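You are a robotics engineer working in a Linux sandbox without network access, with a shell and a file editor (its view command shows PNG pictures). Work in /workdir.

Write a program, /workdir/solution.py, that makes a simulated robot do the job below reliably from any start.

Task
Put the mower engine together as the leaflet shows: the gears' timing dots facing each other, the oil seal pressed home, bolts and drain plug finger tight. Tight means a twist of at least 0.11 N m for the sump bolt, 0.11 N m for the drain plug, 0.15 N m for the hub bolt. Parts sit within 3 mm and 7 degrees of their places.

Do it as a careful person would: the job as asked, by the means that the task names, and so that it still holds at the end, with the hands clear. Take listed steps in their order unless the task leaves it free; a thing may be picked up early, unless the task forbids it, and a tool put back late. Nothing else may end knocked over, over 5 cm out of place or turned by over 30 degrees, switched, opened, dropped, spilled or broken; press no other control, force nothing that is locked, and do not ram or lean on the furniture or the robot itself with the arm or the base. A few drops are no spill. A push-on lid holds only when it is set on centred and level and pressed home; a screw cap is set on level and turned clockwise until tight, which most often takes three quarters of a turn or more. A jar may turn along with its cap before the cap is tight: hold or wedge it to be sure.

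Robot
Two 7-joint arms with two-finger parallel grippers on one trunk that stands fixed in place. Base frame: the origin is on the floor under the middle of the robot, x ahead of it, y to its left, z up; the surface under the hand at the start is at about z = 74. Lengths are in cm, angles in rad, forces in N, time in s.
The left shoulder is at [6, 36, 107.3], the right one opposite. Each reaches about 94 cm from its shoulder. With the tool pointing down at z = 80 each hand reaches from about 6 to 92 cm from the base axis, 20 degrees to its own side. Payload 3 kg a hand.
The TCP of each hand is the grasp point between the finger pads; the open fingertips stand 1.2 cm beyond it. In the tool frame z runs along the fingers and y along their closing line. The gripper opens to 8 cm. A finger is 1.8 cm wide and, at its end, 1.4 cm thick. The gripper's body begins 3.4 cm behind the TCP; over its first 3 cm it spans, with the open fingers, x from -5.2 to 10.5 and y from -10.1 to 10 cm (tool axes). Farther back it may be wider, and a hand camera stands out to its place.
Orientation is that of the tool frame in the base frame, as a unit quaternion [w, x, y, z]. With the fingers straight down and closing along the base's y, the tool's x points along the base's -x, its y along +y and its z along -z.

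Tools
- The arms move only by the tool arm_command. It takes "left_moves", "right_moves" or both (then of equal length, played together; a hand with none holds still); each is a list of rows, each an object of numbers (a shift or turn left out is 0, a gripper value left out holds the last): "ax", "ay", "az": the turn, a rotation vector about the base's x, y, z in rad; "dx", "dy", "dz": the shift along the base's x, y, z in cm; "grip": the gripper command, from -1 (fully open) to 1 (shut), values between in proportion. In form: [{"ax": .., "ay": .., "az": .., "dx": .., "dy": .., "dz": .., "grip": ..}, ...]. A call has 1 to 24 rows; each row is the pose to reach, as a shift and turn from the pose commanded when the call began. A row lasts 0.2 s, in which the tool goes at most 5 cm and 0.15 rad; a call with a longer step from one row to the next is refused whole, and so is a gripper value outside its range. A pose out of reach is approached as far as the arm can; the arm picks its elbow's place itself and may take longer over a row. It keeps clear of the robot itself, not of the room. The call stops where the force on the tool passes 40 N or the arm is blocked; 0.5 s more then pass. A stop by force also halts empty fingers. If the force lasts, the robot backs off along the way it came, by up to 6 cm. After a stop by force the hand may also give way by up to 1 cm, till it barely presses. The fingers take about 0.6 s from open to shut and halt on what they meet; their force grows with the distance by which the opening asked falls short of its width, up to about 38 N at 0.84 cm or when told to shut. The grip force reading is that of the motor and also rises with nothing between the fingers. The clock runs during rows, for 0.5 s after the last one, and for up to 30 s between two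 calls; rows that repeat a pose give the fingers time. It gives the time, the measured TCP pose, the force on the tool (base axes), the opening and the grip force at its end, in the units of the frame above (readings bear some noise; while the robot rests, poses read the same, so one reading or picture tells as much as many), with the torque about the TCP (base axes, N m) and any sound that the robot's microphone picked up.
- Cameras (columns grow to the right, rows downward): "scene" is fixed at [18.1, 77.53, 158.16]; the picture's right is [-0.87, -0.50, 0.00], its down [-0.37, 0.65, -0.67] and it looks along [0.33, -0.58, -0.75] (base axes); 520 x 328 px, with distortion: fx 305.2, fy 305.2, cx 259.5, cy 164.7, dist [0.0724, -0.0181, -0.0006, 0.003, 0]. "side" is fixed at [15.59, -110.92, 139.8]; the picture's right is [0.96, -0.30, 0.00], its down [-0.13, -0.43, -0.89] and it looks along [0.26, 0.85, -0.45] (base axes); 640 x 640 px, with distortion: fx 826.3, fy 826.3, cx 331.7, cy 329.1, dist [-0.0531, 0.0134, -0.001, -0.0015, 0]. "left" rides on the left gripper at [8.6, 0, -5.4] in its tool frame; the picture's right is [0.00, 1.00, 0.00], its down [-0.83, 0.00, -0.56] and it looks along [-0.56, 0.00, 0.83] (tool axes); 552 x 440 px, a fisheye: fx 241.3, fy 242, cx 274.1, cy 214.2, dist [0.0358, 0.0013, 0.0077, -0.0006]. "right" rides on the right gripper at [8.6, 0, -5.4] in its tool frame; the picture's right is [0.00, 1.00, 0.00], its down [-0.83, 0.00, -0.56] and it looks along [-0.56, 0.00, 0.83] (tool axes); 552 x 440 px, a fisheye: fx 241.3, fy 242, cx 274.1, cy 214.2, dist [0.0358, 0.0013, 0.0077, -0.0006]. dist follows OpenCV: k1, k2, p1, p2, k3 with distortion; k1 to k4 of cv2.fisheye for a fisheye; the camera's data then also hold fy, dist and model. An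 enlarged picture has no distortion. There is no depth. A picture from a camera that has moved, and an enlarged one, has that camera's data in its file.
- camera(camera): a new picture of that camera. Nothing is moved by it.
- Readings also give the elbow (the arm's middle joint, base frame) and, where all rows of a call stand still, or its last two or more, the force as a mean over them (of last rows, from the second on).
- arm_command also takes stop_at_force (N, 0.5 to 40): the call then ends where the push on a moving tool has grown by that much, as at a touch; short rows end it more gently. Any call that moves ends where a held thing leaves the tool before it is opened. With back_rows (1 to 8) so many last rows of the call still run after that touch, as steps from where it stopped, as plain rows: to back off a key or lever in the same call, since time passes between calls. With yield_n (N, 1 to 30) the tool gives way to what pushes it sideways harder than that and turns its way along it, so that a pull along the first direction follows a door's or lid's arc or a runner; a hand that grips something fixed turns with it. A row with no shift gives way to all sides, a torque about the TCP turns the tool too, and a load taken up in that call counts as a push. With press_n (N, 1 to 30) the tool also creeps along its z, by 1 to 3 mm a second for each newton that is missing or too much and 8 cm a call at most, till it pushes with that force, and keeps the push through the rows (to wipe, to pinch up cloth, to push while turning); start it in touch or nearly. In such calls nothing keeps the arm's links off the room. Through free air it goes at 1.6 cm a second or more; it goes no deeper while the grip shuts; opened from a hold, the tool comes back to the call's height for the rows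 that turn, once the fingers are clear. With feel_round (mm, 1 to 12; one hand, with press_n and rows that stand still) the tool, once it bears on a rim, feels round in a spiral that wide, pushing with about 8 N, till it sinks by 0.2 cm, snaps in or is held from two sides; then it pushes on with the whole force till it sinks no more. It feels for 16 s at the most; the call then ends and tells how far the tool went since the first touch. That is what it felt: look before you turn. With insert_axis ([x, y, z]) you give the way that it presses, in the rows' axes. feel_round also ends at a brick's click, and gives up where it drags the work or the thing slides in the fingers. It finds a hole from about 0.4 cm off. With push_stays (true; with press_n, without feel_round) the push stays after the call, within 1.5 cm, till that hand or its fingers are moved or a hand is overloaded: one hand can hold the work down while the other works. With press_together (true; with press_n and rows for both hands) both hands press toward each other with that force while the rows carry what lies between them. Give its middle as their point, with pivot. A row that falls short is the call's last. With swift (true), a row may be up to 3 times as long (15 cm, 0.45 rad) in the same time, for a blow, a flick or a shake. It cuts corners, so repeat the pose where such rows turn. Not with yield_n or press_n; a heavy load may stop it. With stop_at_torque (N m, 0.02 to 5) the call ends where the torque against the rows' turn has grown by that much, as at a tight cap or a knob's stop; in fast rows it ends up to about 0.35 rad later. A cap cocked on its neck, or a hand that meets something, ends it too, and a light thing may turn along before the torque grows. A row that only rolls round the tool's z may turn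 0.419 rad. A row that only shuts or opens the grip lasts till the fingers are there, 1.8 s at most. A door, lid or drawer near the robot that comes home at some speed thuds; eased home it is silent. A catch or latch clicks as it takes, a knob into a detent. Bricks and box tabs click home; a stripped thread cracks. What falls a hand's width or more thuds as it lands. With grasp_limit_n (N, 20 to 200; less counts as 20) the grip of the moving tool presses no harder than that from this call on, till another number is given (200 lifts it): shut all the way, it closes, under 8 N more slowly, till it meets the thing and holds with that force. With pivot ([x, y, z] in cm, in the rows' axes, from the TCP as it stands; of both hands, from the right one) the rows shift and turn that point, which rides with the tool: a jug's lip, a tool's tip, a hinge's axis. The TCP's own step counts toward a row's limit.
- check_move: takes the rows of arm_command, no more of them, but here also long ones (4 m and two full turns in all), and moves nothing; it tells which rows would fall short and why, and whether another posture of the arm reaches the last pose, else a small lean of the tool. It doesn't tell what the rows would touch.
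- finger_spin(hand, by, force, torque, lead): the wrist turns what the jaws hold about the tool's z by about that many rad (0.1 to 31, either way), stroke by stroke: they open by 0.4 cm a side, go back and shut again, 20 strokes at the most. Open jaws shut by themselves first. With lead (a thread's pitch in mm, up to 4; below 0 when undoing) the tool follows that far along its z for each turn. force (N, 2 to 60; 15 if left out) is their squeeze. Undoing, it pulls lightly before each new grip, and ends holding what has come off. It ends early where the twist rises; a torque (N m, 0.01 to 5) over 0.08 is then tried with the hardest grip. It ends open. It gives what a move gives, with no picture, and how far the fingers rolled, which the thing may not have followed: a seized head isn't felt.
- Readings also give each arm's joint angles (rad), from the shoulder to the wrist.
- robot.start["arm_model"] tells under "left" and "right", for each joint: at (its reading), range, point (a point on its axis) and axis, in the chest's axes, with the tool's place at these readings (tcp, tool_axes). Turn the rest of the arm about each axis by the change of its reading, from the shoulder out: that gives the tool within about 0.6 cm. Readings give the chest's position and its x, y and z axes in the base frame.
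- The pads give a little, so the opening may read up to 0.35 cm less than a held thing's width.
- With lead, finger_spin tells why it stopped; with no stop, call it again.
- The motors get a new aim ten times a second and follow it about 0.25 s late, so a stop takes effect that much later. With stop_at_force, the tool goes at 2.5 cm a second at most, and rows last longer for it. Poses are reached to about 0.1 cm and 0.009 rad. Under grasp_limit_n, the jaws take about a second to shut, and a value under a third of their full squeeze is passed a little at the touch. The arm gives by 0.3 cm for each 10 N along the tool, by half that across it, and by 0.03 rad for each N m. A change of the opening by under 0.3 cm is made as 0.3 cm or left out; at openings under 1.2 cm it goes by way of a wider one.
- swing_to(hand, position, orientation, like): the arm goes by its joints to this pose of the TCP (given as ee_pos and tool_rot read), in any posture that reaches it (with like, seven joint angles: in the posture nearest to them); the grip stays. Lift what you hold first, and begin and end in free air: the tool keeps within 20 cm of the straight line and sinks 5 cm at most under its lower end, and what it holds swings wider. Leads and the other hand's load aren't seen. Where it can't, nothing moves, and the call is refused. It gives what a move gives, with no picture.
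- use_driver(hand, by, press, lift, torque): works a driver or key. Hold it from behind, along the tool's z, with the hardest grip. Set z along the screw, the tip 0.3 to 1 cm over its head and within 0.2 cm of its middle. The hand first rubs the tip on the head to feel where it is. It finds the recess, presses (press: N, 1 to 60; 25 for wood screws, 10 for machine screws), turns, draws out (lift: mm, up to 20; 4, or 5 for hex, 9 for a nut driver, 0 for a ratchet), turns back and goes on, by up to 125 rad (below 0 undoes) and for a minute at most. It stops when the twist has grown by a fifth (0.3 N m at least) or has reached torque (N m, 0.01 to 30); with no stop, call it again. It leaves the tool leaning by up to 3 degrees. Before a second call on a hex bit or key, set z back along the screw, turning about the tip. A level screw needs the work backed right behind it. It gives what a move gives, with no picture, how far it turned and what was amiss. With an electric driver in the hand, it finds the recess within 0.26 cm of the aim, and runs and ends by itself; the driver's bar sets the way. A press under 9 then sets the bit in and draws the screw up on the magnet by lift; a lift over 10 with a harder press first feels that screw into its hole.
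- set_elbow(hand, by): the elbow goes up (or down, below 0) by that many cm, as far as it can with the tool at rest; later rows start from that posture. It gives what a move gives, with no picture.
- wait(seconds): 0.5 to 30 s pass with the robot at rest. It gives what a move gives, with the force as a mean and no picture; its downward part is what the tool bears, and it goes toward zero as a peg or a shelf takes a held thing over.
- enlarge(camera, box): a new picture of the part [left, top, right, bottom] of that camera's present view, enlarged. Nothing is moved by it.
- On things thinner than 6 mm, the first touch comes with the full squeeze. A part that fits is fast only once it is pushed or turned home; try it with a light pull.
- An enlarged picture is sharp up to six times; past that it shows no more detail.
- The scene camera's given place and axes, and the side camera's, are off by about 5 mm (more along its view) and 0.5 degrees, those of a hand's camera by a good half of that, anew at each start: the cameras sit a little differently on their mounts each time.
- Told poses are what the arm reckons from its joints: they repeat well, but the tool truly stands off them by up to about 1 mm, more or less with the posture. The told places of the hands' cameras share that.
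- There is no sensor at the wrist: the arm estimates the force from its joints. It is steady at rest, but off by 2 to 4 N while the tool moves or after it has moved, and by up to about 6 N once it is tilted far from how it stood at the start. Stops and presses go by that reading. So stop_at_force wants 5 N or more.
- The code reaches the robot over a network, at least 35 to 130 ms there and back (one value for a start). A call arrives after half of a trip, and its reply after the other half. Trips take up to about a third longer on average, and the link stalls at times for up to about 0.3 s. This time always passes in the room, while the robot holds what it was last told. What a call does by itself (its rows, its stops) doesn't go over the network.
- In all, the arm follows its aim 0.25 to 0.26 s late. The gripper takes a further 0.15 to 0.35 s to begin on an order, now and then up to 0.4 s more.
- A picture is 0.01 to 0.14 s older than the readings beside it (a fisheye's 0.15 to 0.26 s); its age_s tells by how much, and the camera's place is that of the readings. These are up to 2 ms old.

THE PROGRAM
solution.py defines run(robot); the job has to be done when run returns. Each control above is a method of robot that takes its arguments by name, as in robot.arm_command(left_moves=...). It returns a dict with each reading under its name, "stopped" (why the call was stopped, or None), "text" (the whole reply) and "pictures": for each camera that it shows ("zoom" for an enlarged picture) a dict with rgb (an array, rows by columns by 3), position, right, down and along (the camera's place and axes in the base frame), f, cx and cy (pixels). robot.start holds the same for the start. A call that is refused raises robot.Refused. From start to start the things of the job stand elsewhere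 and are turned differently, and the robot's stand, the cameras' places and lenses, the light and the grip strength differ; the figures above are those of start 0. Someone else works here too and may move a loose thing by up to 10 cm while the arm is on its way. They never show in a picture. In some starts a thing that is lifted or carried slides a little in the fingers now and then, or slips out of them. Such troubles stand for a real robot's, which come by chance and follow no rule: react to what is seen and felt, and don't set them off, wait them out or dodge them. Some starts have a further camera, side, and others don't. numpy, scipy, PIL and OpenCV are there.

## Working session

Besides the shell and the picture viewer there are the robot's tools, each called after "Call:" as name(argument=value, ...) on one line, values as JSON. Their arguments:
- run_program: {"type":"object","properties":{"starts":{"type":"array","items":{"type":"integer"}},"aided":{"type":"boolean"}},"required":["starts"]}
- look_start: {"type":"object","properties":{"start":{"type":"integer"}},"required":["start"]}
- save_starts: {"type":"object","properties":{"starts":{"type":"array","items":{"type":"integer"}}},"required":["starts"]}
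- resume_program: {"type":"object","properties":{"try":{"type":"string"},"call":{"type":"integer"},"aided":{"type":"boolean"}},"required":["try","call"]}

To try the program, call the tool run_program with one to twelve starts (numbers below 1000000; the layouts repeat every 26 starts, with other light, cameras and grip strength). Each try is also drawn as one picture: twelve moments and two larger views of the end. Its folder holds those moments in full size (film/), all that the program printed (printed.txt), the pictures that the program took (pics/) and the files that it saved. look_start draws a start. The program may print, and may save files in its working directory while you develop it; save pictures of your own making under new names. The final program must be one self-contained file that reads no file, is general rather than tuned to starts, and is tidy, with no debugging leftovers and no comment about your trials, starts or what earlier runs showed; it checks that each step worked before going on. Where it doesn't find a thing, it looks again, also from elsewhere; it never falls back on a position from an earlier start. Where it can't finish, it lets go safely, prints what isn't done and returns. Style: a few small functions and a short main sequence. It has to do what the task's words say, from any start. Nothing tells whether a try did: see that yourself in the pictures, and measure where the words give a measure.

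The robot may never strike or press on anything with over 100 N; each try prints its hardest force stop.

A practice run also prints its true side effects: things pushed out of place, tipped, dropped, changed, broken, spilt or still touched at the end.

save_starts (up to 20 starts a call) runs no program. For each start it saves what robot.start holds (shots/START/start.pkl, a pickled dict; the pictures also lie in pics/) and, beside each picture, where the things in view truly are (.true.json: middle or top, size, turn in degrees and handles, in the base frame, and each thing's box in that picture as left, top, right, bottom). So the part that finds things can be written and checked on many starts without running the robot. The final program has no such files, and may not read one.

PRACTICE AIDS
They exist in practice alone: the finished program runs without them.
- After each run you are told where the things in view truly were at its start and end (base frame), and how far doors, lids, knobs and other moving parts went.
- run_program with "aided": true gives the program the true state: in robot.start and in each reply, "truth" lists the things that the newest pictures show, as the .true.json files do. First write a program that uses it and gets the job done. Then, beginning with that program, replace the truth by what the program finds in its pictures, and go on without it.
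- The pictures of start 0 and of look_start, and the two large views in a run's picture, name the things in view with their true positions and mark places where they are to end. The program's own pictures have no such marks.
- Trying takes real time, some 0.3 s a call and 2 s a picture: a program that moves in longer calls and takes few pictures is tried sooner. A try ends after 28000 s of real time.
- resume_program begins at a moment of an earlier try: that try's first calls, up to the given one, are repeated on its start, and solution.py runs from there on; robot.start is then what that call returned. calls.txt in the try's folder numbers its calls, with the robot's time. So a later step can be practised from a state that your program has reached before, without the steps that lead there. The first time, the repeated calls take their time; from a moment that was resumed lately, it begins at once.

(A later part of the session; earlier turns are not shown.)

```bash
cd /workdir; wc -l src/*.py dev/prelude.py dev/full.py; cat src/a_geometry.py
```

```text
   267 src/a_geometry.py
    81 src/b_models.py
   199 src/c_vision.py
   197 src/d_arms.py
   459 src/e_planning.py
   206 src/f_handling.py
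   122 src/g_survey.py
   319 src/h_recognise.py
   294 src/i_steps.py
    35 src/z_main.py
   131 dev/prelude.py
     1 dev/full.py
  2311 total
"""Assemble the mower engine in the order of its leaflet.

Every part is a small model made of upright prisms. The models are fitted to the edges in the hand
cameras' pictures, and the same prisms keep the hands clear of the bench. Lengths are in cm.
"""
import collections
import contextlib
import functools
import itertools
import math

import cv2
import numpy as np
from scipy.spatial.transform import Rotation

inv = np.linalg.inv
norm = np.linalg.norm
rad = math.radians
X, Y, Z = np.eye(3)
LEANS = np.linspace(0, math.pi, 361)


# ------------------------------------------------------------------------------------- geometry

def turn(vector):
    return Rotation.from_rotvec(vector).as_matrix()


def pose(place=(0, 0, 0), axes=np.eye(3)):
    frame = np.eye(4)
    frame[:3, :3], frame[:3, 3] = axes, place
    return frame


def flat(x, y, z=0., yaw=0.):
    return pose((x, y, z), turn(yaw * Z))


def shifted(frame, shift):
    return pose(frame[:3, 3] + shift, frame[:3, :3])


def turned(frame, vector, centre):
    """The frame turned by a rotation vector about a point."""
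    rotation = turn(vector)
    return pose(centre + rotation @ (frame[:3, 3] - centre), rotation @ frame[:3, :3])


def carry(frame, points):
    return np.asarray(points) @ frame[:3, :3].T + frame[:3, 3]


def rotation_between(start, end):
    return Rotation.from_matrix(end[:3, :3] @ start[:3, :3].T).as_rotvec()


def heading(vector):
    return math.atan2(vector[1], vector[0])


def wrap(angle, period=2 * math.pi):
    return (angle + period / 2) % period - period / 2


def unit(vectors):
    return vectors / (norm(vectors, axis=-1, keepdims=True) + 1e-12)


def tilt_of(frame):
    return math.acos(np.clip(frame[2, 2], -1, 1))


def laid(frame):
    """The frame of a tilted thing, rolled so that its y axis is level."""
    return flat(*frame[:3, 3], heading(frame[:3, 2])) @ pose(axes=turn(tilt_of(frame) * Y))


def grid(*ranges):
    return np.array(list(itertools.product(*ranges)), float)


def hull(circles, steps):
    angles = (np.arange(steps) + .5) * 2 * math.pi / steps
    ring = np.c_[np.cos(angles), np.sin(angles)]
    points = (circles[:, None, :2] + circles[:, None, 2:] * ring).reshape(-1, 2)
    return cv2.convexHull(points.astype('f4'))[:, 0].astype(float)


class Prism:
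    """An upright solid over the hull of circles (x, y, r); hollow, if it has a wall. seen names its clear edges."""

    def __init__(self, circles, low, high, wall=None, seen='top bottom side'):
        self.circles = np.array(circles, float).reshape(-1, 3)
        self.low, self.high, self.wall, self.seen = low, high, wall, seen
        corners = hull(self.circles, 24)
        sides = np.roll(corners, -1, 0) - corners
        self.normals = unit(np.c_[sides[:, 1], -sides[:, 0]])
        self.offsets = (self.circles[:, :2] @ self.normals.T + self.circles[:, 2:]).max(0)
        self.planes = np.r_[np.c_[self.normals, 0 * self.offsets, self.offsets], [(*Z, high), (*-Z, -low)]].T
        self.middle = (corners.min(0) + corners.max(0)) / 2
        self.radius = norm(corners - self.middle, axis=1).max()

    def shows(self, edge, all_round):
        return edge in self.seen or all_round and self.seen

    def beside(self, points):
        """Level distance from the outer outline."""
        if len(self.circles) == 1:
            return norm(points[..., :2] - self.circles[0, :2], axis=-1) - self.circles[0, 2]
        return (points[..., :2] @ self.normals.T - self.offsets).max(-1)

    def gap(self, points):
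        """Level distance from the material."""
        side = self.beside(points)
        return np.maximum(side, -side - self.wall) if self.wall else side

    def distance(self, points):
        side = self.gap(points)
        end = np.maximum(points[..., 2] - self.high, self.low - points[..., 2])
        return np.hypot(np.maximum(side, 0), np.maximum(end, 0)) + np.minimum(np.maximum(side, end), 0)

    def hides(self, points, eye, skin=.025):
        ray = eye - points
        room, rate = self.planes[3] - skin - points @ self.planes[:3], ray @ self.planes[:3] + 1e-12
        enter = np.where(rate < 0, room / rate, 0).max(1, initial=0)
        leave = np.where(rate > 0, room / rate, 1).min(1, initial=1)
        hidden = enter < leave
        if self.wall:
            ends = points + np.stack([enter, leave])[..., None] * ray
            hidden &= self.beside(ends).max(0) > skin - self.wall
        return hidden

    def outlines(self, spacing):
        """Points along the outer and the inner outline, with normals that point into the air."""
        for inset, sign in ((0, 1), (self.wall, -1))[:2 if self.wall else 1]:
            corners = hull(self.circles - [0, 0, inset], 96)
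            corners = np.r_[corners, corners[:1]]
            length = np.r_[0, np.cumsum(norm(np.diff(corners, axis=0), axis=1))]
            count = max(16, int(length[-1] / spacing))
            at = (np.arange(count) + .5) * length[-1] / count
            point, ahead, behind = (np.c_[np.interp(at + d, length, corners[:, 0]),
                                          np.interp(at + d, length, corners[:, 1]), 0 * at] for d in (0, .02, -.02))
            yield point, sign * np.cross(unit(ahead - behind), Z)


class Gear(Prism):
    """A toothed disc; flank lists (radius, half width) from a tooth's root to its tip."""

    def __init__(self, count, first, flank, low, high):
        super().__init__([(0, 0, flank[-1][0] - .1)], low, high, seen='top')
        self.count, self.first, self.flank, self.radius = count, first, np.array(flank), flank[-1][0]

    def outlines(self, spacing):
        side = np.c_[self.flank, 0 * self.flank[:, 0]]
        side = np.r_[side * [1, -1, 1], side[::-1]]
        point, normal = (side[1:] + side[:-1]) / 2, np.cross(unit(side[1:] - side[:-1]), Z)
        turns = turn((self.first + np.arange(self.count) * 2 * math.pi / self.count)[:, None] * Z)
        yield (point @ turns.mT).reshape(-1, 3), (normal @ turns.mT).reshape(-1, 3)


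def disc(radius, low, high, bore=0, at=(0, 0), **options):
    return Prism([(*at, radius)], low, high, radius - bore if bore else None, **options)


def box(x0, x1, y0, y1, low, high, **options):
    return Prism([(x, y, 0) for x in (x0, x1) for y in (y0, y1)], low, high, **options)


def hexagon(width, low, high, at=(0, 0), **options):
    corners = [(at[0] + width / 3 ** .5 * math.sin(a), at[1] + width / 3 ** .5 * math.cos(a), 0)
               for a in np.arange(6) * math.pi / 3]
    return Prism(corners, low, high, **options)


class Model:
    """A union of prisms, with the edges that a camera can see on it."""

    def __init__(self, prisms, spacing=.15):
        self.prisms, self.spacing = prisms, spacing
        self.height = max(prism.high for prism in prisms)
        self.radius = max(norm(prism.middle) + prism.radius for prism in prisms)
        self.balls = np.array([(*prism.middle, (prism.low + prism.high) / 2,
                                math.hypot(prism.radius, (prism.high - prism.low) / 2)) for prism in prisms])

    def distance(self, points):
        return np.min([prism.distance(points) for prism in self.prisms], 0)

    def bare(self, points, owner):
        return np.all([(prism is owner) | (prism.distance(points) > 0) for prism in self.prisms], 0)

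    def hides(self, points, eye):
        hidden = np.zeros(len(points), bool)
        if len(points):
            start = points.mean(0)
            ray, off = eye - start, self.balls[:, :3] - start
            gaps = norm(off - np.outer(np.clip(off @ ray / (ray @ ray), 0, 1), ray), axis=1) - self.balls[:, 3]
            for k in np.flatnonzero(gaps < norm(points - start, axis=1).max()):
                hidden |= self.prisms[k].hides(points, eye)
        return hidden

    @functools.cache
    def creases(self, all_round):
        found = [np.zeros((0, 6))]
        for prism in self.prisms:
            for point, normal in prism.outlines(self.spacing):
                for name, z, inward in (('top', prism.high, -Z), ('bottom', prism.low, Z)):
                    if prism.shows(name, all_round):
                        edge = point + z * Z
                        bare = self.bare(edge + .03 * (normal + inward), prism)
                        found.append(np.c_[edge, np.cross(Z, normal)][bare])
        return np.concatenate(found)

    def edges(self, eye):
        """Rows of (point, tangent) that are visible from eye; more kinds of edge show from the side and from below."""
        all_round = bool(self.radius < 5 and eye[2] - self.height / 2 < .35 * norm(eye))
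        found = [self.creases(all_round)]
        for prism in self.prisms:
            x, y, radius = prism.circles[0]
            away = math.hypot(eye[0] - x, eye[1] - y)
            if prism.shows('side', all_round) and len(prism.circles) == 1 and away > 1.5 * radius:
                heights = np.arange(prism.low + self.spacing / 2, prism.high, self.spacing)
                for sign in (-1, 1):
                    angle = heading((eye[0] - x, eye[1] - y)) + sign * math.acos(radius / away)
                    normal = np.array([math.cos(angle), math.sin(angle), 0])
                    edge = np.array([x, y, 0]) + radius * normal + heights[:, None] * Z
                    found.append(np.c_[edge, np.tile(Z, (len(edge), 1))][self.bare(edge + .03 * normal, prism)])
        found = np.concatenate(found)
        return found[~self.hides(found[:, :3], eye)]

    def balance(self):
        """For a round thing that touches a floor at each of the LEANS: how high its origin and its weight are."""
        profile = np.array([(z, prism.radius) for prism in self.prisms for z in (prism.low, prism.high)])
        spine = np.arange(.02, self.height, .04)
        weight = np.max([prism.radius ** 2 * (prism.low < spine) * (spine < prism.high) for prism in self.prisms], 0)
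        heights = (np.outer(np.sin(LEANS), profile[:, 1]) - np.outer(np.cos(LEANS), profile[:, 0])).max(1)
        return heights, heights + np.cos(LEANS) * np.average(spine, weights=weight)

    def tipped(self, tilt):
        """The pose in which a round thing touches a floor, with its axis tilted towards x."""
        return pose(np.interp(tilt, LEANS, self.balance[0]) * Z, turn(tilt * Y))

    def settled(self, tilt):
        """The tilt at which a round thing comes to rest when it is let go at this one."""
        k = abs(LEANS - tilt).argmin()
        while k != (lower := max(0, k - 1) + self.balance[1][max(0, k - 1):k + 2].argmin()):
            k = lower
        return LEANS[k]

    def rests(self):
        """The tilts at which the thing can rest on a floor."""
        return [0.] if self.radius > 5 else sorted({self.settled(tilt) for tilt in LEANS[::20]})

    @functools.cache
    def skin(self, spacing):
        """Points spread over the outer surface."""
        found = []
        for prism in self.prisms:
            rim = next(prism.outlines(spacing))[0]
            rim = np.r_[rim, np.c_[prism.circles[:, :2], 0 * prism.circles[:, 2]]]
            heights = np.linspace(prism.low, prism.high, 2 + int((prism.high - prism.low) / spacing))
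            found += [rim + z * Z for z in heights]
            axis = np.arange(-prism.radius, prism.radius, spacing)
            lid = np.array([(*(prism.middle + (x, y)), 0) for x in axis for y in axis])
            found += [lid[prism.beside(lid) < 0] + z * Z for z in (prism.low, prism.high)]
        return np.concatenate(found)
```

```bash
cd /workdir; cat src/b_models.py src/c_vision.py
```

```text
# --------------------------------------------------------------------------------------- models
# The bench frame has its origin on the bench top under the crankshaft; the cylinder points along x.

BOLT_HOLES = [(-8.03, -4.90), (4.50, 8.965), (4.29, -4.81), (-6.30, 7.866)]
DOWEL_HOLES = [(-1.924, -6.307), (-.872, 11.05)]
CAM, GOVERNOR, STRAINER, DRAIN = (0, 5.4), (-5.01, 4.04), (-5.39, -2.40), (-2.98, 5.79)
ENGINE_MIDDLE = (-1, 2, 8)


def wall(grown=0.):
    return [(*at, radius + grown) for at, radius in
            (((0, 0), 5.79), (CAM, 5.08), (GOVERNOR, 3.18), (STRAINER, 2.98))]


def ears(holes, radius, high, bore):
    return [disc(radius, 0, high, bore, at, seen='top') for at in holes]


PLATE = box(-10.18, 8.37, -8.38, 12.77, 0, .6, seen='')
CRANK = [disc(1.25, 7, 13.9, seen='side'), disc(1.1, 13.9, 18., seen='side'), disc(.96, 18., 18.15, .61, seen='top')]
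CASE = Model([Prism(wall(), 0, 8, .78, seen='top'), *ears(BOLT_HOLES, .985, 8, .435), *ears(DOWEL_HOLES, .985, 8, .53),
              *CRANK, PLATE, disc(4, 0, 6.25, seen=''), disc(1.5, 0, 7, seen=''),
              disc(1.44, 0, 7.22, 1.17, STRAINER, seen='top'), disc(.8, 0, 7, at=GOVERNOR, seen=''),
              disc(.35, 7, 10, at=GOVERNOR, seen='side'),
              box(5.6, 8.5, -3, 3, 0, 7, seen=''), box(8.3, 12.15, -3.9, 3.9, 0, 7.6, seen=''),
              *(disc(.55, 0, 1.1, at=(x, y), seen='') for x in (-9.48, 7.67) for y in (-7.68, 12.07))], .25)
RACKS = Model([box(-7.7, -4.2, -39.2, -19.4, 0, 4.75), box(-15.2, -11.7, -35.4, -27.3, 0, 1.35),
               box(-1.15, 2.2, -16.15, -12.45, 0, 3.), box(7, 10.6, 29.4, 33, 0, 2.1),
               box(4.8, 5.9, -36.8, -16.8, 0, 1.2), box(11.1, 12.2, -36.8, -16.8, 0, 1.2),
               box(5.9, 11.1, -27.6, -26, 0, .4), disc(1.7, 0, 1.4, at=(-13.5, -21.3)),
               disc(1.2, 0, 2.2, at=(-13.5, -21.3))], .4)


def flange_bolt(tip, radius, length, flange, head, top):
    return Model([disc(tip, 0, .24, seen='bottom'), disc(radius, .24, length, seen='side bottom'),
                  disc(flange, length, length + .18, seen='top bottom'),
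                  hexagon(head, length + .18, top, seen='top')], .08)


MODELS = {
    'crank gear': Model([Gear(18, rad(10), [(1.577, .164), (1.8, .134), (1.98, .06)], 0, 1.2),
                         disc(1.554, 1.2, 2.19, 1.267, seen='top side')]),
    'camshaft': Model([disc(.55, 0, .15, seen=''), disc(.7, .15, 1.6, seen='bottom'), disc(1.3, 1.6, 4.7, seen=''),
                       Gear(36, rad(5), [(3.33, .174), (3.6, .132), (3.767, .048)], 4.7, 5.8),
                       disc(.72, 5.8, 7.85, seen='top side'), disc(.525, 7.85, 8, seen='top')], .1),
    'strainer': Model([disc(.92, 0, .08, seen=''), disc(1, .08, 2.92), disc(.92, 2.92, 3, seen='top')], .1),
    'governor gear': Model([Gear(16, 0, [(1.377, .152), (1.6, .119), (1.773, .057)], 0, 1.17),
                            disc(.796, 1.17, 2.05, .374)], .1),
    'washer': Model([disc(1.9, 0, .3, 1.28)]),
    'spool': Model([disc(1, 0, .23), disc(.65, .23, 1.31), disc(.55, 1.31, 1.41, seen='top')], .1),
    'dowel': Model([disc(.35, 0, .15, seen=''), disc(.5, .15, 2.25), disc(.35, 2.25, 2.4, seen='top')], .08),
    'gasket': Model([Prism(wall(.04), 0, .12, .87, seen='top'), *ears(BOLT_HOLES, 1.02, .12, .43),
                     *ears(DOWEL_HOLES, 1.02, .12, .5)], .25),
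    'cover': Model([Prism(wall(-.4), 0, 2.96, seen='top'), Prism(wall(), 0, 1.06, seen=''),
                    *ears(BOLT_HOLES, .985, 2.96, .453), *ears(DOWEL_HOLES, .985, 1.06, .537),
                    disc(2.18, 2.96, 5.28, 1.77, seen='top side'), disc(1.9, 2.96, 4.65, 1.27, seen='top'),
                    disc(1.08, 2.96, 3.46, .65, DRAIN, seen='top')], .2),
    'sump bolt': flange_bolt(.26, .385, 4.2, .84, 1.25, 5.19),
    'drain plug': Model([disc(.6, 0, 1.2, seen='side bottom'), disc(1.14, 1.2, 1.37, seen='top bottom'),
                         hexagon(1.68, 1.37, 2.15, seen='top')], .1),
    'seal': Model([disc(1.69, 0, .76, 1.275)]),
    'pulley': Model([disc(2.4, 0, .15, 1.125, seen='bottom'), disc(1.6, .15, 1.65, 1.125, seen=''),
                     disc(2.4, 1.65, 1.8, 1.125, seen='top')]),
    'hub': Model([disc(1.6, 0, 2.45, 1.125, seen='bottom side'), disc(2.6, 2.45, 3.12, .53),
                  disc(2.52, 3.12, 3.2, .62, seen='top')]),
    'hub bolt': flange_bolt(.33, .47, 2.38, 1.1, 1.62, 3.38),
}

HAND_BODY = [box(-2.1, 2.1, -10.1, 10.1, -5, -3.4), box(-2.6, 2.6, -10.1, 10.1, -7, -5),
             box(-3.15, 3.15, -10.1, 10.1, -10.5, -7), box(-5.25, -2, -1.7, 1.7, -8.2, -4.4)]
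HAND_REAR = [box(8.3, 10.9, -1.3, 1.3, -6, -4.8), box(7.5, 10.9, -1.3, 1.3, -8.4, -6), box(3, 7.5, -.8, .8, -9.8, -7.),
             disc(4.4, -16, -10.5), box(-3, 3, -8.5, -2, -14.5, -10.7)]
BODY_SKIN = Model(HAND_BODY + HAND_REAR).skin(.9)


def fingers(opening):
    steps = ((0, 1.4, -.6, 1.2), (.3, 2.1, -1.5, -.6), (.8, 2.7, -3.4, -1.5))
    return [box(-.9, .9, side * (opening / 2 + inner), side * (opening / 2 + outer), low, high)
            for side in (-1, 1) for inner, outer, low, high in steps]


# --------------------------------------------------------------------------------------- vision

TOP_HUE = np.array([-.115, .098])


class View:
    """One picture with its camera; mount is the correction of the camera's told place."""

    def __init__(self, picture, mount, screens=()):
        self.lens, self.rgb, self.screens = picture, picture.get('rgb'), list(screens)
        u, _, v = np.linalg.svd(np.c_[picture['right'], picture['down'], picture['along']])
        self.told = pose(picture['position'], u @ v)
        self.set_mount(mount)

    def set_mount(self, mount):
        self.mount = np.array(mount, float)
        self.frame = self.told @ pose(mount[:3], turn(mount[3:]))
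        self.eye = self.frame[:3, 3]

    def pixels(self, points):
        x, y, z = np.moveaxis((points - self.eye) @ self.frame[:3, :3], -1, 0)
        if self.lens.get('model') == 'fisheye':
            off = np.hypot(x, y) + 1e-9
            angle = np.arctan2(off, z)
            gain = angle * np.polyval([*self.lens['dist'][::-1], 1], angle ** 2) / off
        else:
            gain = 1 / np.maximum(z, .1)
        return np.stack([self.lens['f'] * gain * x + self.lens['cx'],
                         self.lens.get('fy', self.lens['f']) * gain * y + self.lens['cy']], -1)

    def scale(self, point):
        """Pixels per cm at a point."""
        return self.lens['f'] / max(2., (point - self.eye) @ self.frame[:3, 2])

    def covers(self, pixels, border=3):
        middle = (np.array(self.rgb.shape[1::-1]) - 1) / 2
        return np.logical_and(*(abs(pixels[..., k] - middle[k]) < middle[k] - border for k in (0, 1)))

    def sees(self, points, screens=()):
        clear = self.covers(self.pixels(points))
        for model, frame in (*self.screens, *screens):
            back = inv(frame)
            clear[clear] = ~model.hides(carry(back, points[clear]), carry(back, self.eye))
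        return clear

    def tones(self):
        return cv2.GaussianBlur(np.sqrt(self.rgb.astype('f4') + 4), (0, 0), 1.1)

    def hues(self):
        """Log ratios of red to green and of green to blue, balanced on the green bench top."""
        hues = -np.diff(np.log(self.tones), axis=-1)
        green = (hues[..., 0] < -.05) & (hues[..., 1] > 0)
        return hues - (np.median(hues[green], 0) - TOP_HUE) if green.mean() > .1 else hues

    @property
    def green(self):
        return (self.hues[..., 0] < -.06) & (self.hues[..., 1] > -.02)

    def likeness(self, hue):
        """How well each pixel has a hue, from 0 to 1."""
        hue = np.array(hue)
        nearest = np.clip(self.hues @ hue / (hue @ hue), .6, 1.4)[..., None] * hue
        return np.exp(-(norm(self.hues - nearest, axis=-1) / (.065 + .15 * norm(hue))) ** 2)

    def outlined(self, screens, margin=.2):
        """Which pixels show the screens, or lie within a margin of them."""
        covered = np.zeros(self.rgb.shape[:2], 'u1')
        for model, frame in screens:
            for prism in model.prisms:
                rims = [carry(frame, np.r_[rim + prism.low * Z, rim + prism.high * Z] + margin * np.r_[out, out])
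                        for rim, out in prism.outlines(1.)]
                rims = [rim[(rim - self.eye) @ self.frame[:3, 2] > 1] for rim in rims[:1 + (prism.high < 1)]]
                if min(map(len, rims)) > 2:
                    shapes = [cv2.convexHull(self.pixels(rim).round().astype('i4')) for rim in rims]
                    cv2.fillPoly(covered, shapes, 1)
        return covered > 0

    def reddened(self):
        """The same view with only its redness as tones."""
        view = View(self.lens, self.mount, self.screens)
        view.tones = np.maximum(self.tones[..., :1] - self.tones[..., 1:2], -.3).repeat(3, -1)
        return view

    def sample(self, pixels):
        grid = pixels.astype('f4').reshape(len(pixels), -1, 2)
        return cv2.remap(self.tones, grid, None, cv2.INTER_LINEAR, borderMode=cv2.BORDER_REPLICATE).reshape(
            *pixels.shape[:-1], 3)

    def slopes(self):
        return [cv2.Sobel(self.tones, -1, *order, scale=1 / 8) for order in ((1, 0), (0, 1))]

    def grain(self):
        """The slope of the tones that noise alone gives."""
        return max(.02, float(np.percentile(norm(self.slopes[0][::3, ::3], axis=-1), 45)))

    def edge_maps(self):
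        """How clearly each pixel lies on an edge, for eight directions of the edge's normal."""
        dx, dy = self.slopes
        xx, xy, yy = ((a * b).sum(-1) for a, b in ((dx, dx), (dx, dy), (dy, dy)))
        across = [np.sqrt(np.maximum(0, xx * math.cos(a) ** 2 + xy * math.sin(2 * a) + yy * math.sin(a) ** 2))
                  for a in np.arange(8) * math.pi / 8]
        excess = np.stack([across[k] - 1.5 * across[k - 4] for k in range(8)], -1) - 1.5 * self.grain
        return (255 * np.tanh(np.maximum(excess, 0) / (.05 + 2 * self.grain))).astype('u1')

    def model_edges(self, model, frame, screens):
        """The visible edge points of a model and their normals in the picture."""
        edges = model.edges(carry(inv(frame), self.eye))
        edges = edges[self.sees(carry(frame, edges[:, :3]), screens)]
        points = carry(frame, edges[:, :3])
        along = self.pixels(carry(frame, edges[:, :3] + .01 * edges[:, 3:])) - self.pixels(points)
        return points, unit(along[:, ::-1] * [1, -1])

    def match(self, pixels, normals, reach):
        """For each pixel, how far along its normal the likeliest edge lies, and whether there is one."""
        steps = np.arange(-math.ceil(reach) - 2, math.ceil(reach) + 3.)
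        profile = self.sample(pixels[:, None] + normals[:, None] * steps[:, None])
        slope, steps = norm(profile[:, 2:] - profile[:, :-2], axis=-1) / 2, steps[2:-2]
        before, here, after = slope[:, :-2], slope[:, 1:-1], slope[:, 2:]
        peak = (here >= before) & (here > after) & (here > .02 + 2.5 * self.grain)
        best = np.argmax(peak * np.sqrt(here) * np.exp(-1.2 * (steps / reach) ** 2), 1)
        rows = np.arange(len(pixels)), best
        fraction = (before - after)[rows] / np.minimum(2 * (before - 2 * here + after)[rows], -1e-6)
        return steps[best] + np.clip(fraction, -.5, .5), peak[rows]


def search(model, views, frames, shifts, step, screens=()):
    """Edge scores of the model, for each of the frames under each of the shifts."""
    scores, counts = np.zeros((2, len(frames), len(shifts)))
    for view in views:
        width = 1 + 2 * int(.6 * step * view.scale(frames[0][:3, 3]))
        maps = cv2.dilate(view.edge_maps, cv2.getStructuringElement(cv2.MORPH_ELLIPSE, (width, width)))
        for k, frame in enumerate(frames):
            points, normals = view.model_edges(model, frame, screens)
            some = slice(None, None, 1 + len(points) // 160)
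            pixels = view.pixels(points[some] + shifts[:, None])
            inside = view.covers(pixels)
            u, v = np.moveaxis((pixels + .5).astype(int) * inside[..., None], -1, 0)
            way = np.round(np.arctan2(normals[some, 1], normals[some, 0]) * 8 / math.pi).astype(int) % 8
            scores[k] += (maps[v, u, way] * inside).sum(1) / 255
            counts[k] += inside.sum(1)
    return scores / np.maximum(counts, 1 + .6 * counts.max())


def likeliest(model, views, frames, shifts, step, screens=(), pull=.05):
    """The best of the searched poses; pull is what a cm of shift costs."""
    scores = search(model, views, frames, shifts, step, screens) - pull * norm(shifts, axis=1)
    k, j = np.unravel_index(scores.argmax(), scores.shape)
    return shifted(frames[k], shifts[j])


def refine(model, views, frame, slack, reach=.3, screens=(), axes=np.eye(3), centre=(0, 0, 0)):
    """Fit a model's pose to the pictures' edges; returns the pose and the share of edges that fit.

    slack is the spread of shift along the first three of the axes, and of turn (about centre) round
    the last three. Six more numbers set the cameras' mount free as well.
    """
    slack = np.r_[slack, np.zeros(12 - len(slack))]
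    free, mount, middle = np.flatnonzero(slack), views[0].mount, carry(frame, centre)

    def state(x):
        for view in views if slack[6:].any() else ():
            view.set_mount(mount + x[6:])
        return shifted(turned(frame, axes[:, -3:] @ x[3:6], middle), axes[:, :3] @ x[:3])

    x, share = np.zeros(12), 0.
    for spread in np.geomspace(reach, .05, 3 + int(reach / .1)).tolist() + [.05]:
        now, pairs, total = state(x), [], 0
        for view in views:
            points, normals = view.model_edges(model, now, screens)
            total += len(points)
            if len(points):
                width, pixels = max(2., spread * view.scale(middle)), view.pixels(points)
                offset, found = view.match(pixels, normals, width)
                goals = (pixels * normals).sum(1) + offset
                pairs.append((view, carry(inv(now), points[found]), normals[found], goals[found], .3 * width))

        def misses(x):
            now = state(x)
            return np.concatenate([((view.pixels(carry(now, points)) * normals).sum(1) - goals) / sigma
                                   for view, points, normals, goals, sigma in pairs])

        if sum(len(pair[1]) for pair in pairs) < 12:
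            return frame, 0.
        miss, prior = misses(x), x[free] / slack[free]
        rates = np.array([(misses(x + 1e-3 * slack * (np.arange(12) == k)) - miss) / 1e-3 for k in free]).T
        step = np.zeros(len(free))
        for _ in range(6):
            weighted = rates.T * .3 / (1 + (miss + rates @ step) ** 2) ** 1.5
            step = -np.linalg.solve(weighted @ rates + np.eye(len(free)), weighted @ miss + prior)
        x[free] += step * slack[free]
        share = np.exp(-(miss + rates @ step) ** 2 / 8).sum() / total
    return state(x), share
```

```bash
cd /workdir; cat src/d_arms.py
```

```text
# ----------------------------------------------------------------------------------------- arms

DOWN = pose(axes=np.diag([-1., 1., -1.]))
CAMERA_PLACE = (8.6, 0, -5.4)


class Trouble(Exception):
    """A step went wrong; the text says how."""


class Arm:
    """The kinematics of one arm, for many postures at once."""

    def __init__(self, start, name):
        model, chest = start['arm_model'][name], pose(start['chest position'], np.array(start['chest axes']).T)
        self.zero, self.range = np.array(model['at']), np.array(model['range'])
        self.points, self.axes = carry(chest, model['point']), unit(np.array(model['axis']) @ chest[:3, :3].T)
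        self.tool = chest @ pose(model['tcp'], np.array(model['tool_axes']).T)
        self.shoulder = self.points[0]

    def forward(self, joints):
        frames = np.tile(np.eye(4), (len(joints), 1, 1))
        points, axes = np.zeros((2, len(joints), 7, 3))
        for k in range(7):
            axes[:, k] = frames[:, :3, :3] @ self.axes[k]
            points[:, k] = frames[:, :3, :3] @ self.points[k] + frames[:, :3, 3]
            frames[:, :3, 3] -= points[:, k]
            frames[:, :3] = turn(axes[:, k] * (joints[:, k] - self.zero[k])[:, None]) @ frames[:, :3]
            frames[:, :3, 3] += points[:, k]
        return frames @ self.tool, points, axes

    def solve(self, goals, joints, rounds=30):
        """Postures for the goals from the given ones, and their strain (inf where none is found)."""
        low, high = (self.range + [.1, -.1]).T
        for step in range(rounds + 1):
            tools, points, axes = self.forward(joints)
            error = np.c_[(goals[:, :3, 3] - tools[:, :3, 3]) / 30,
                          Rotation.from_matrix(goals[:, :3, :3] @ tools[:, :3, :3].mT).as_rotvec()]
            pinch = np.maximum(0, low + .4 - joints) - np.maximum(0, joints - high + .4)
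            if step == rounds:
                strain = 4 * (pinch ** 2).sum(1) + .3 * joints[:, 2] ** 2 + .1 * joints[:, 4] ** 2
                return joints, np.where((norm(error, axis=1) < .004) & (joints[:, 3] > .35), strain, np.inf)
            rates = np.concatenate([np.cross(axes, tools[:, None, :3, 3] - points) / 30, axes], 2).mT
            ease = (pinch - joints * [0, 0, .15, 0, .05, 0, 0]) * (step < rounds - 8)
            rest = error - (rates @ ease[..., None])[..., 0]
            change = ease + (rates.mT @ np.linalg.solve(rates @ rates.mT + 1e-3 * np.eye(6), rest[..., None]))[..., 0]
            joints = np.clip(joints + change / np.maximum(1, 2.5 * abs(change).max(1, keepdims=True)), low, high)

    def postures(self, goals):
        """The easiest posture for each goal, and its strain."""
        seeds = np.tile([0, .3, 0, 1.7, 0, 1.2, 0], (3, len(goals), 1))
        seeds[..., 0] = np.arctan2(*(goals[:, 1::-1, 3] - self.shoulder[1::-1]).T) * self.axes[0, 2]
        seeds[..., 6] = np.array([-2.7, -.8, 1.1])[:, None]
        joints, strain = self.solve(np.tile(goals, (3, 1, 1)), seeds.reshape(-1, 7))
        best = strain.reshape(3, -1).argmin(0) * len(goals) + np.arange(len(goals))
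        return joints[best], strain[best]

    def balls(self, joints):
        """Centres of balls of about 5.5 cm radius that fill the forearm and the wrist."""
        _, points, axes = self.forward(joints)
        elbow, wrist, across = points[:, 3], points[:, 4], axes[:, 5]
        return np.stack([wrist + share * (elbow - wrist) + side * across
                         for share in (0, .2, .4) for side in (-7, 0, 7)], 1)


class Hand:
    """One arm with its gripper and camera."""

    def __init__(self, robot, name, readings):
        self.robot, self.name, self.readings = robot, name, readings
        self.arm, self.mount = Arm(robot.start, name), np.zeros(6)
        self.lens = {key: value for key, value in robot.start['pictures'][name].items() if key != 'rgb'}
        self.size = np.array(robot.start['pictures'][name]['rgb'].shape[1::-1])
        self.offset, told = np.zeros(3), View(self.lens, self.mount).told
        self.offset = told[:3, 3] - carry(self.tool, CAMERA_PLACE)
        self.camera, self.aim = inv(self.tool) @ told, self.tool
        self.load = self.grasp = self.origin = None
        self.snaps = 0

    def call(self, control, **arguments):
        try:
            reply = getattr(self.robot, control)(**arguments)
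        except self.robot.Refused as refusal:
            raise Trouble(f'{control} was refused: {refusal}') from refusal
        self.readings.update(reply)
        self.snaps += 'snap' in reply['text'].partition('heard')[2]
        return reply

    def reading(self, name):
        return np.array(self.readings[f'{self.name}_{name}'])

    @property
    def tool(self):
        """The tool's pose, as the camera's told place has it."""
        axes = Rotation.from_quat(np.roll(self.reading('tool_rot'), -1)).as_matrix()
        return pose(self.reading('ee_pos') + self.offset, axes)

    @property
    def opening(self):
        return float(self.reading('opening'))

    def note_aim(self, aim, reply):
        """Keep track of the commanded pose; after a stop it is the measured one."""
        near = norm((aim - self.tool)[:3, 3]) < .3 and norm(rotation_between(aim, self.tool)) < .03
        self.aim = aim if near and not reply['stopped'] else self.tool
        return not reply['stopped']

    def send(self, steps, grip=None, **options):
        """Play rows of shift and turn; returns whether nothing stopped them."""
        rows = [dict(zip(('dx', 'dy', 'dz', 'ax', 'ay', 'az'), map(float, step))) for step in steps]
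        if grip is not None:
            for row, opening in zip(rows, np.broadcast_to(grip, len(rows))):
                row['grip'] = float(np.clip(1 - opening / 4, -1, 1))
        reply = self.call('arm_command', **{self.name + '_moves': rows}, **options)
        aim = shifted(turned(self.aim, steps[-1][3:], self.aim[:3, 3]), steps[-1][:3])
        return self.note_aim(self.tool if 'press_n' in options else aim, reply)

    def grip(self, opening, **options):
        self.send(np.zeros((2, 6)), opening, **options)

    def move(self, goal, guard=None, stride=3., **options):
        """Go straight to a pose; a guard stops at that force. Returns whether nothing stopped it."""
        way = np.r_[goal[:3, 3] - self.aim[:3, 3], rotation_between(self.aim, goal)]
        count = math.ceil(max(norm(way[:3]) / stride, norm(way[3:]) / .12, 1))
        if guard:
            options['stop_at_force'] = guard
        for done in range(0, count, 22):
            shares = np.minimum(np.arange(1, min(22, count - done) + 3), min(22, count - done)) / count
            if not self.send(shares[:, None] * way, **options):
                return False
        return True

    def creep(self, goal, guard=10., stride=1.):
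        """A guarded move that goes on as long as it gains ground. Returns the distance still to go."""
        left = math.inf
        for _ in range(6):
            free = self.move(goal, guard, stride)
            before, left = left, norm(goal[:3, 3] - self.tool[:3, 3])
            if free or left < .05 or left > before - .08:
                break
        return left

    def press(self, force, rows=12):
        """Push straight down, giving way to the sides; the push stays on afterwards."""
        self.send(np.zeros((rows, 6)), press_n=force, yield_n=2, insert_axis=[0, 0, -1])

    def stroke(self, start, opening, angle, **options):
        """Let go, roll back to the start pose, grip and roll clockwise; returns the angle that it got round."""
        back = rotation_between(self.aim, start) @ self.aim[:3, 2]
        roll, rest = np.r_[0, 0, 0, self.aim[:3, 2]], np.r_[(start - self.aim)[:3, 3], rotation_between(self.aim, start)]
        rows = [0 * roll, *np.outer(np.linspace(0, back, math.ceil(abs(back) / .41) + 1)[1:], roll), rest, rest]
        if not self.send(rows, [opening] * (len(rows) - 1) + [0], grasp_limit_n=200):
            raise Trouble('the hand met something as it turned')
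        rows = np.outer(np.linspace(0, angle, math.ceil(angle / .41) + 1)[1:], np.r_[0, 0, 0, self.aim[:3, 2]])
        self.send(rows, **options)
        return rotation_between(start, self.aim) @ start[:3, 2]

    def twist(self, opening, back):
        """Roll back open, grip, roll a little clockwise, hold and let go; returns the torque that the thing withstood."""
        angles = np.r_[0, -back, -back, -back, .07 - back, [.14 - back] * 3]
        self.send(np.outer(angles, np.r_[0, 0, 0, self.aim[:3, 2]]), [opening] * 3 + [0] * 5)
        held = self.reading('ft_torque')
        self.grip(opening)
        return (self.reading('ft_torque') - held) @ self.aim[:3, 2]

    def swing(self, goal, joints):
        turn_to = np.roll(Rotation.from_matrix(goal[:3, :3]).as_quat(), 1)
        reply = self.call('swing_to', hand=self.name, position=(goal[:3, 3] - self.offset).tolist(),
                          orientation=turn_to.tolist(), like=joints.tolist())
        return self.note_aim(goal, reply)

    def view_from(self, tool):
        """What the camera would see from a pose of the tool; it has no picture."""
        camera = tool @ self.camera
        axes = dict(zip(('right', 'down', 'along', 'position'), camera[:3].T))
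        return View({**self.lens, **axes}, self.mount, [(Model(HAND_BODY + fingers(self.opening)), tool)])

    def framed(self, pixels):
        """Which pixels lie in the part of the picture that the hand leaves free."""
        return (pixels > 10).all(-1) & (pixels < (self.size[0] - 10, self.lens['cy'] + 70)).all(-1)

    def look(self, points=None):
        """An enlarged picture that takes in the points, or else the whole picture."""
        aim = self.view_from(self.tool)
        if points is None:
            picture = self.call('camera', camera=self.name)['pictures'][self.name]
        else:
            pixels = np.clip(aim.pixels(points), 20, (self.size[0] - 20, self.lens['cy'] + 135))
            half = np.clip(np.ptp(pixels, axis=0).max() / 2, 46, 170)
            middle = np.clip((pixels.min(0) + pixels.max(0)) / 2, half, self.size - half)
            frame = np.r_[middle - half, middle + half].astype(int).tolist()
            picture = self.call('enlarge', camera=self.name, box=frame)['pictures']['zoom']
        drift = picture['position'] - carry(self.tool, CAMERA_PLACE)
        self.offset, self.aim = self.offset + drift, shifted(self.aim, drift / 2)
        return View(picture, self.mount, self.view_from(self.tool).screens)
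```

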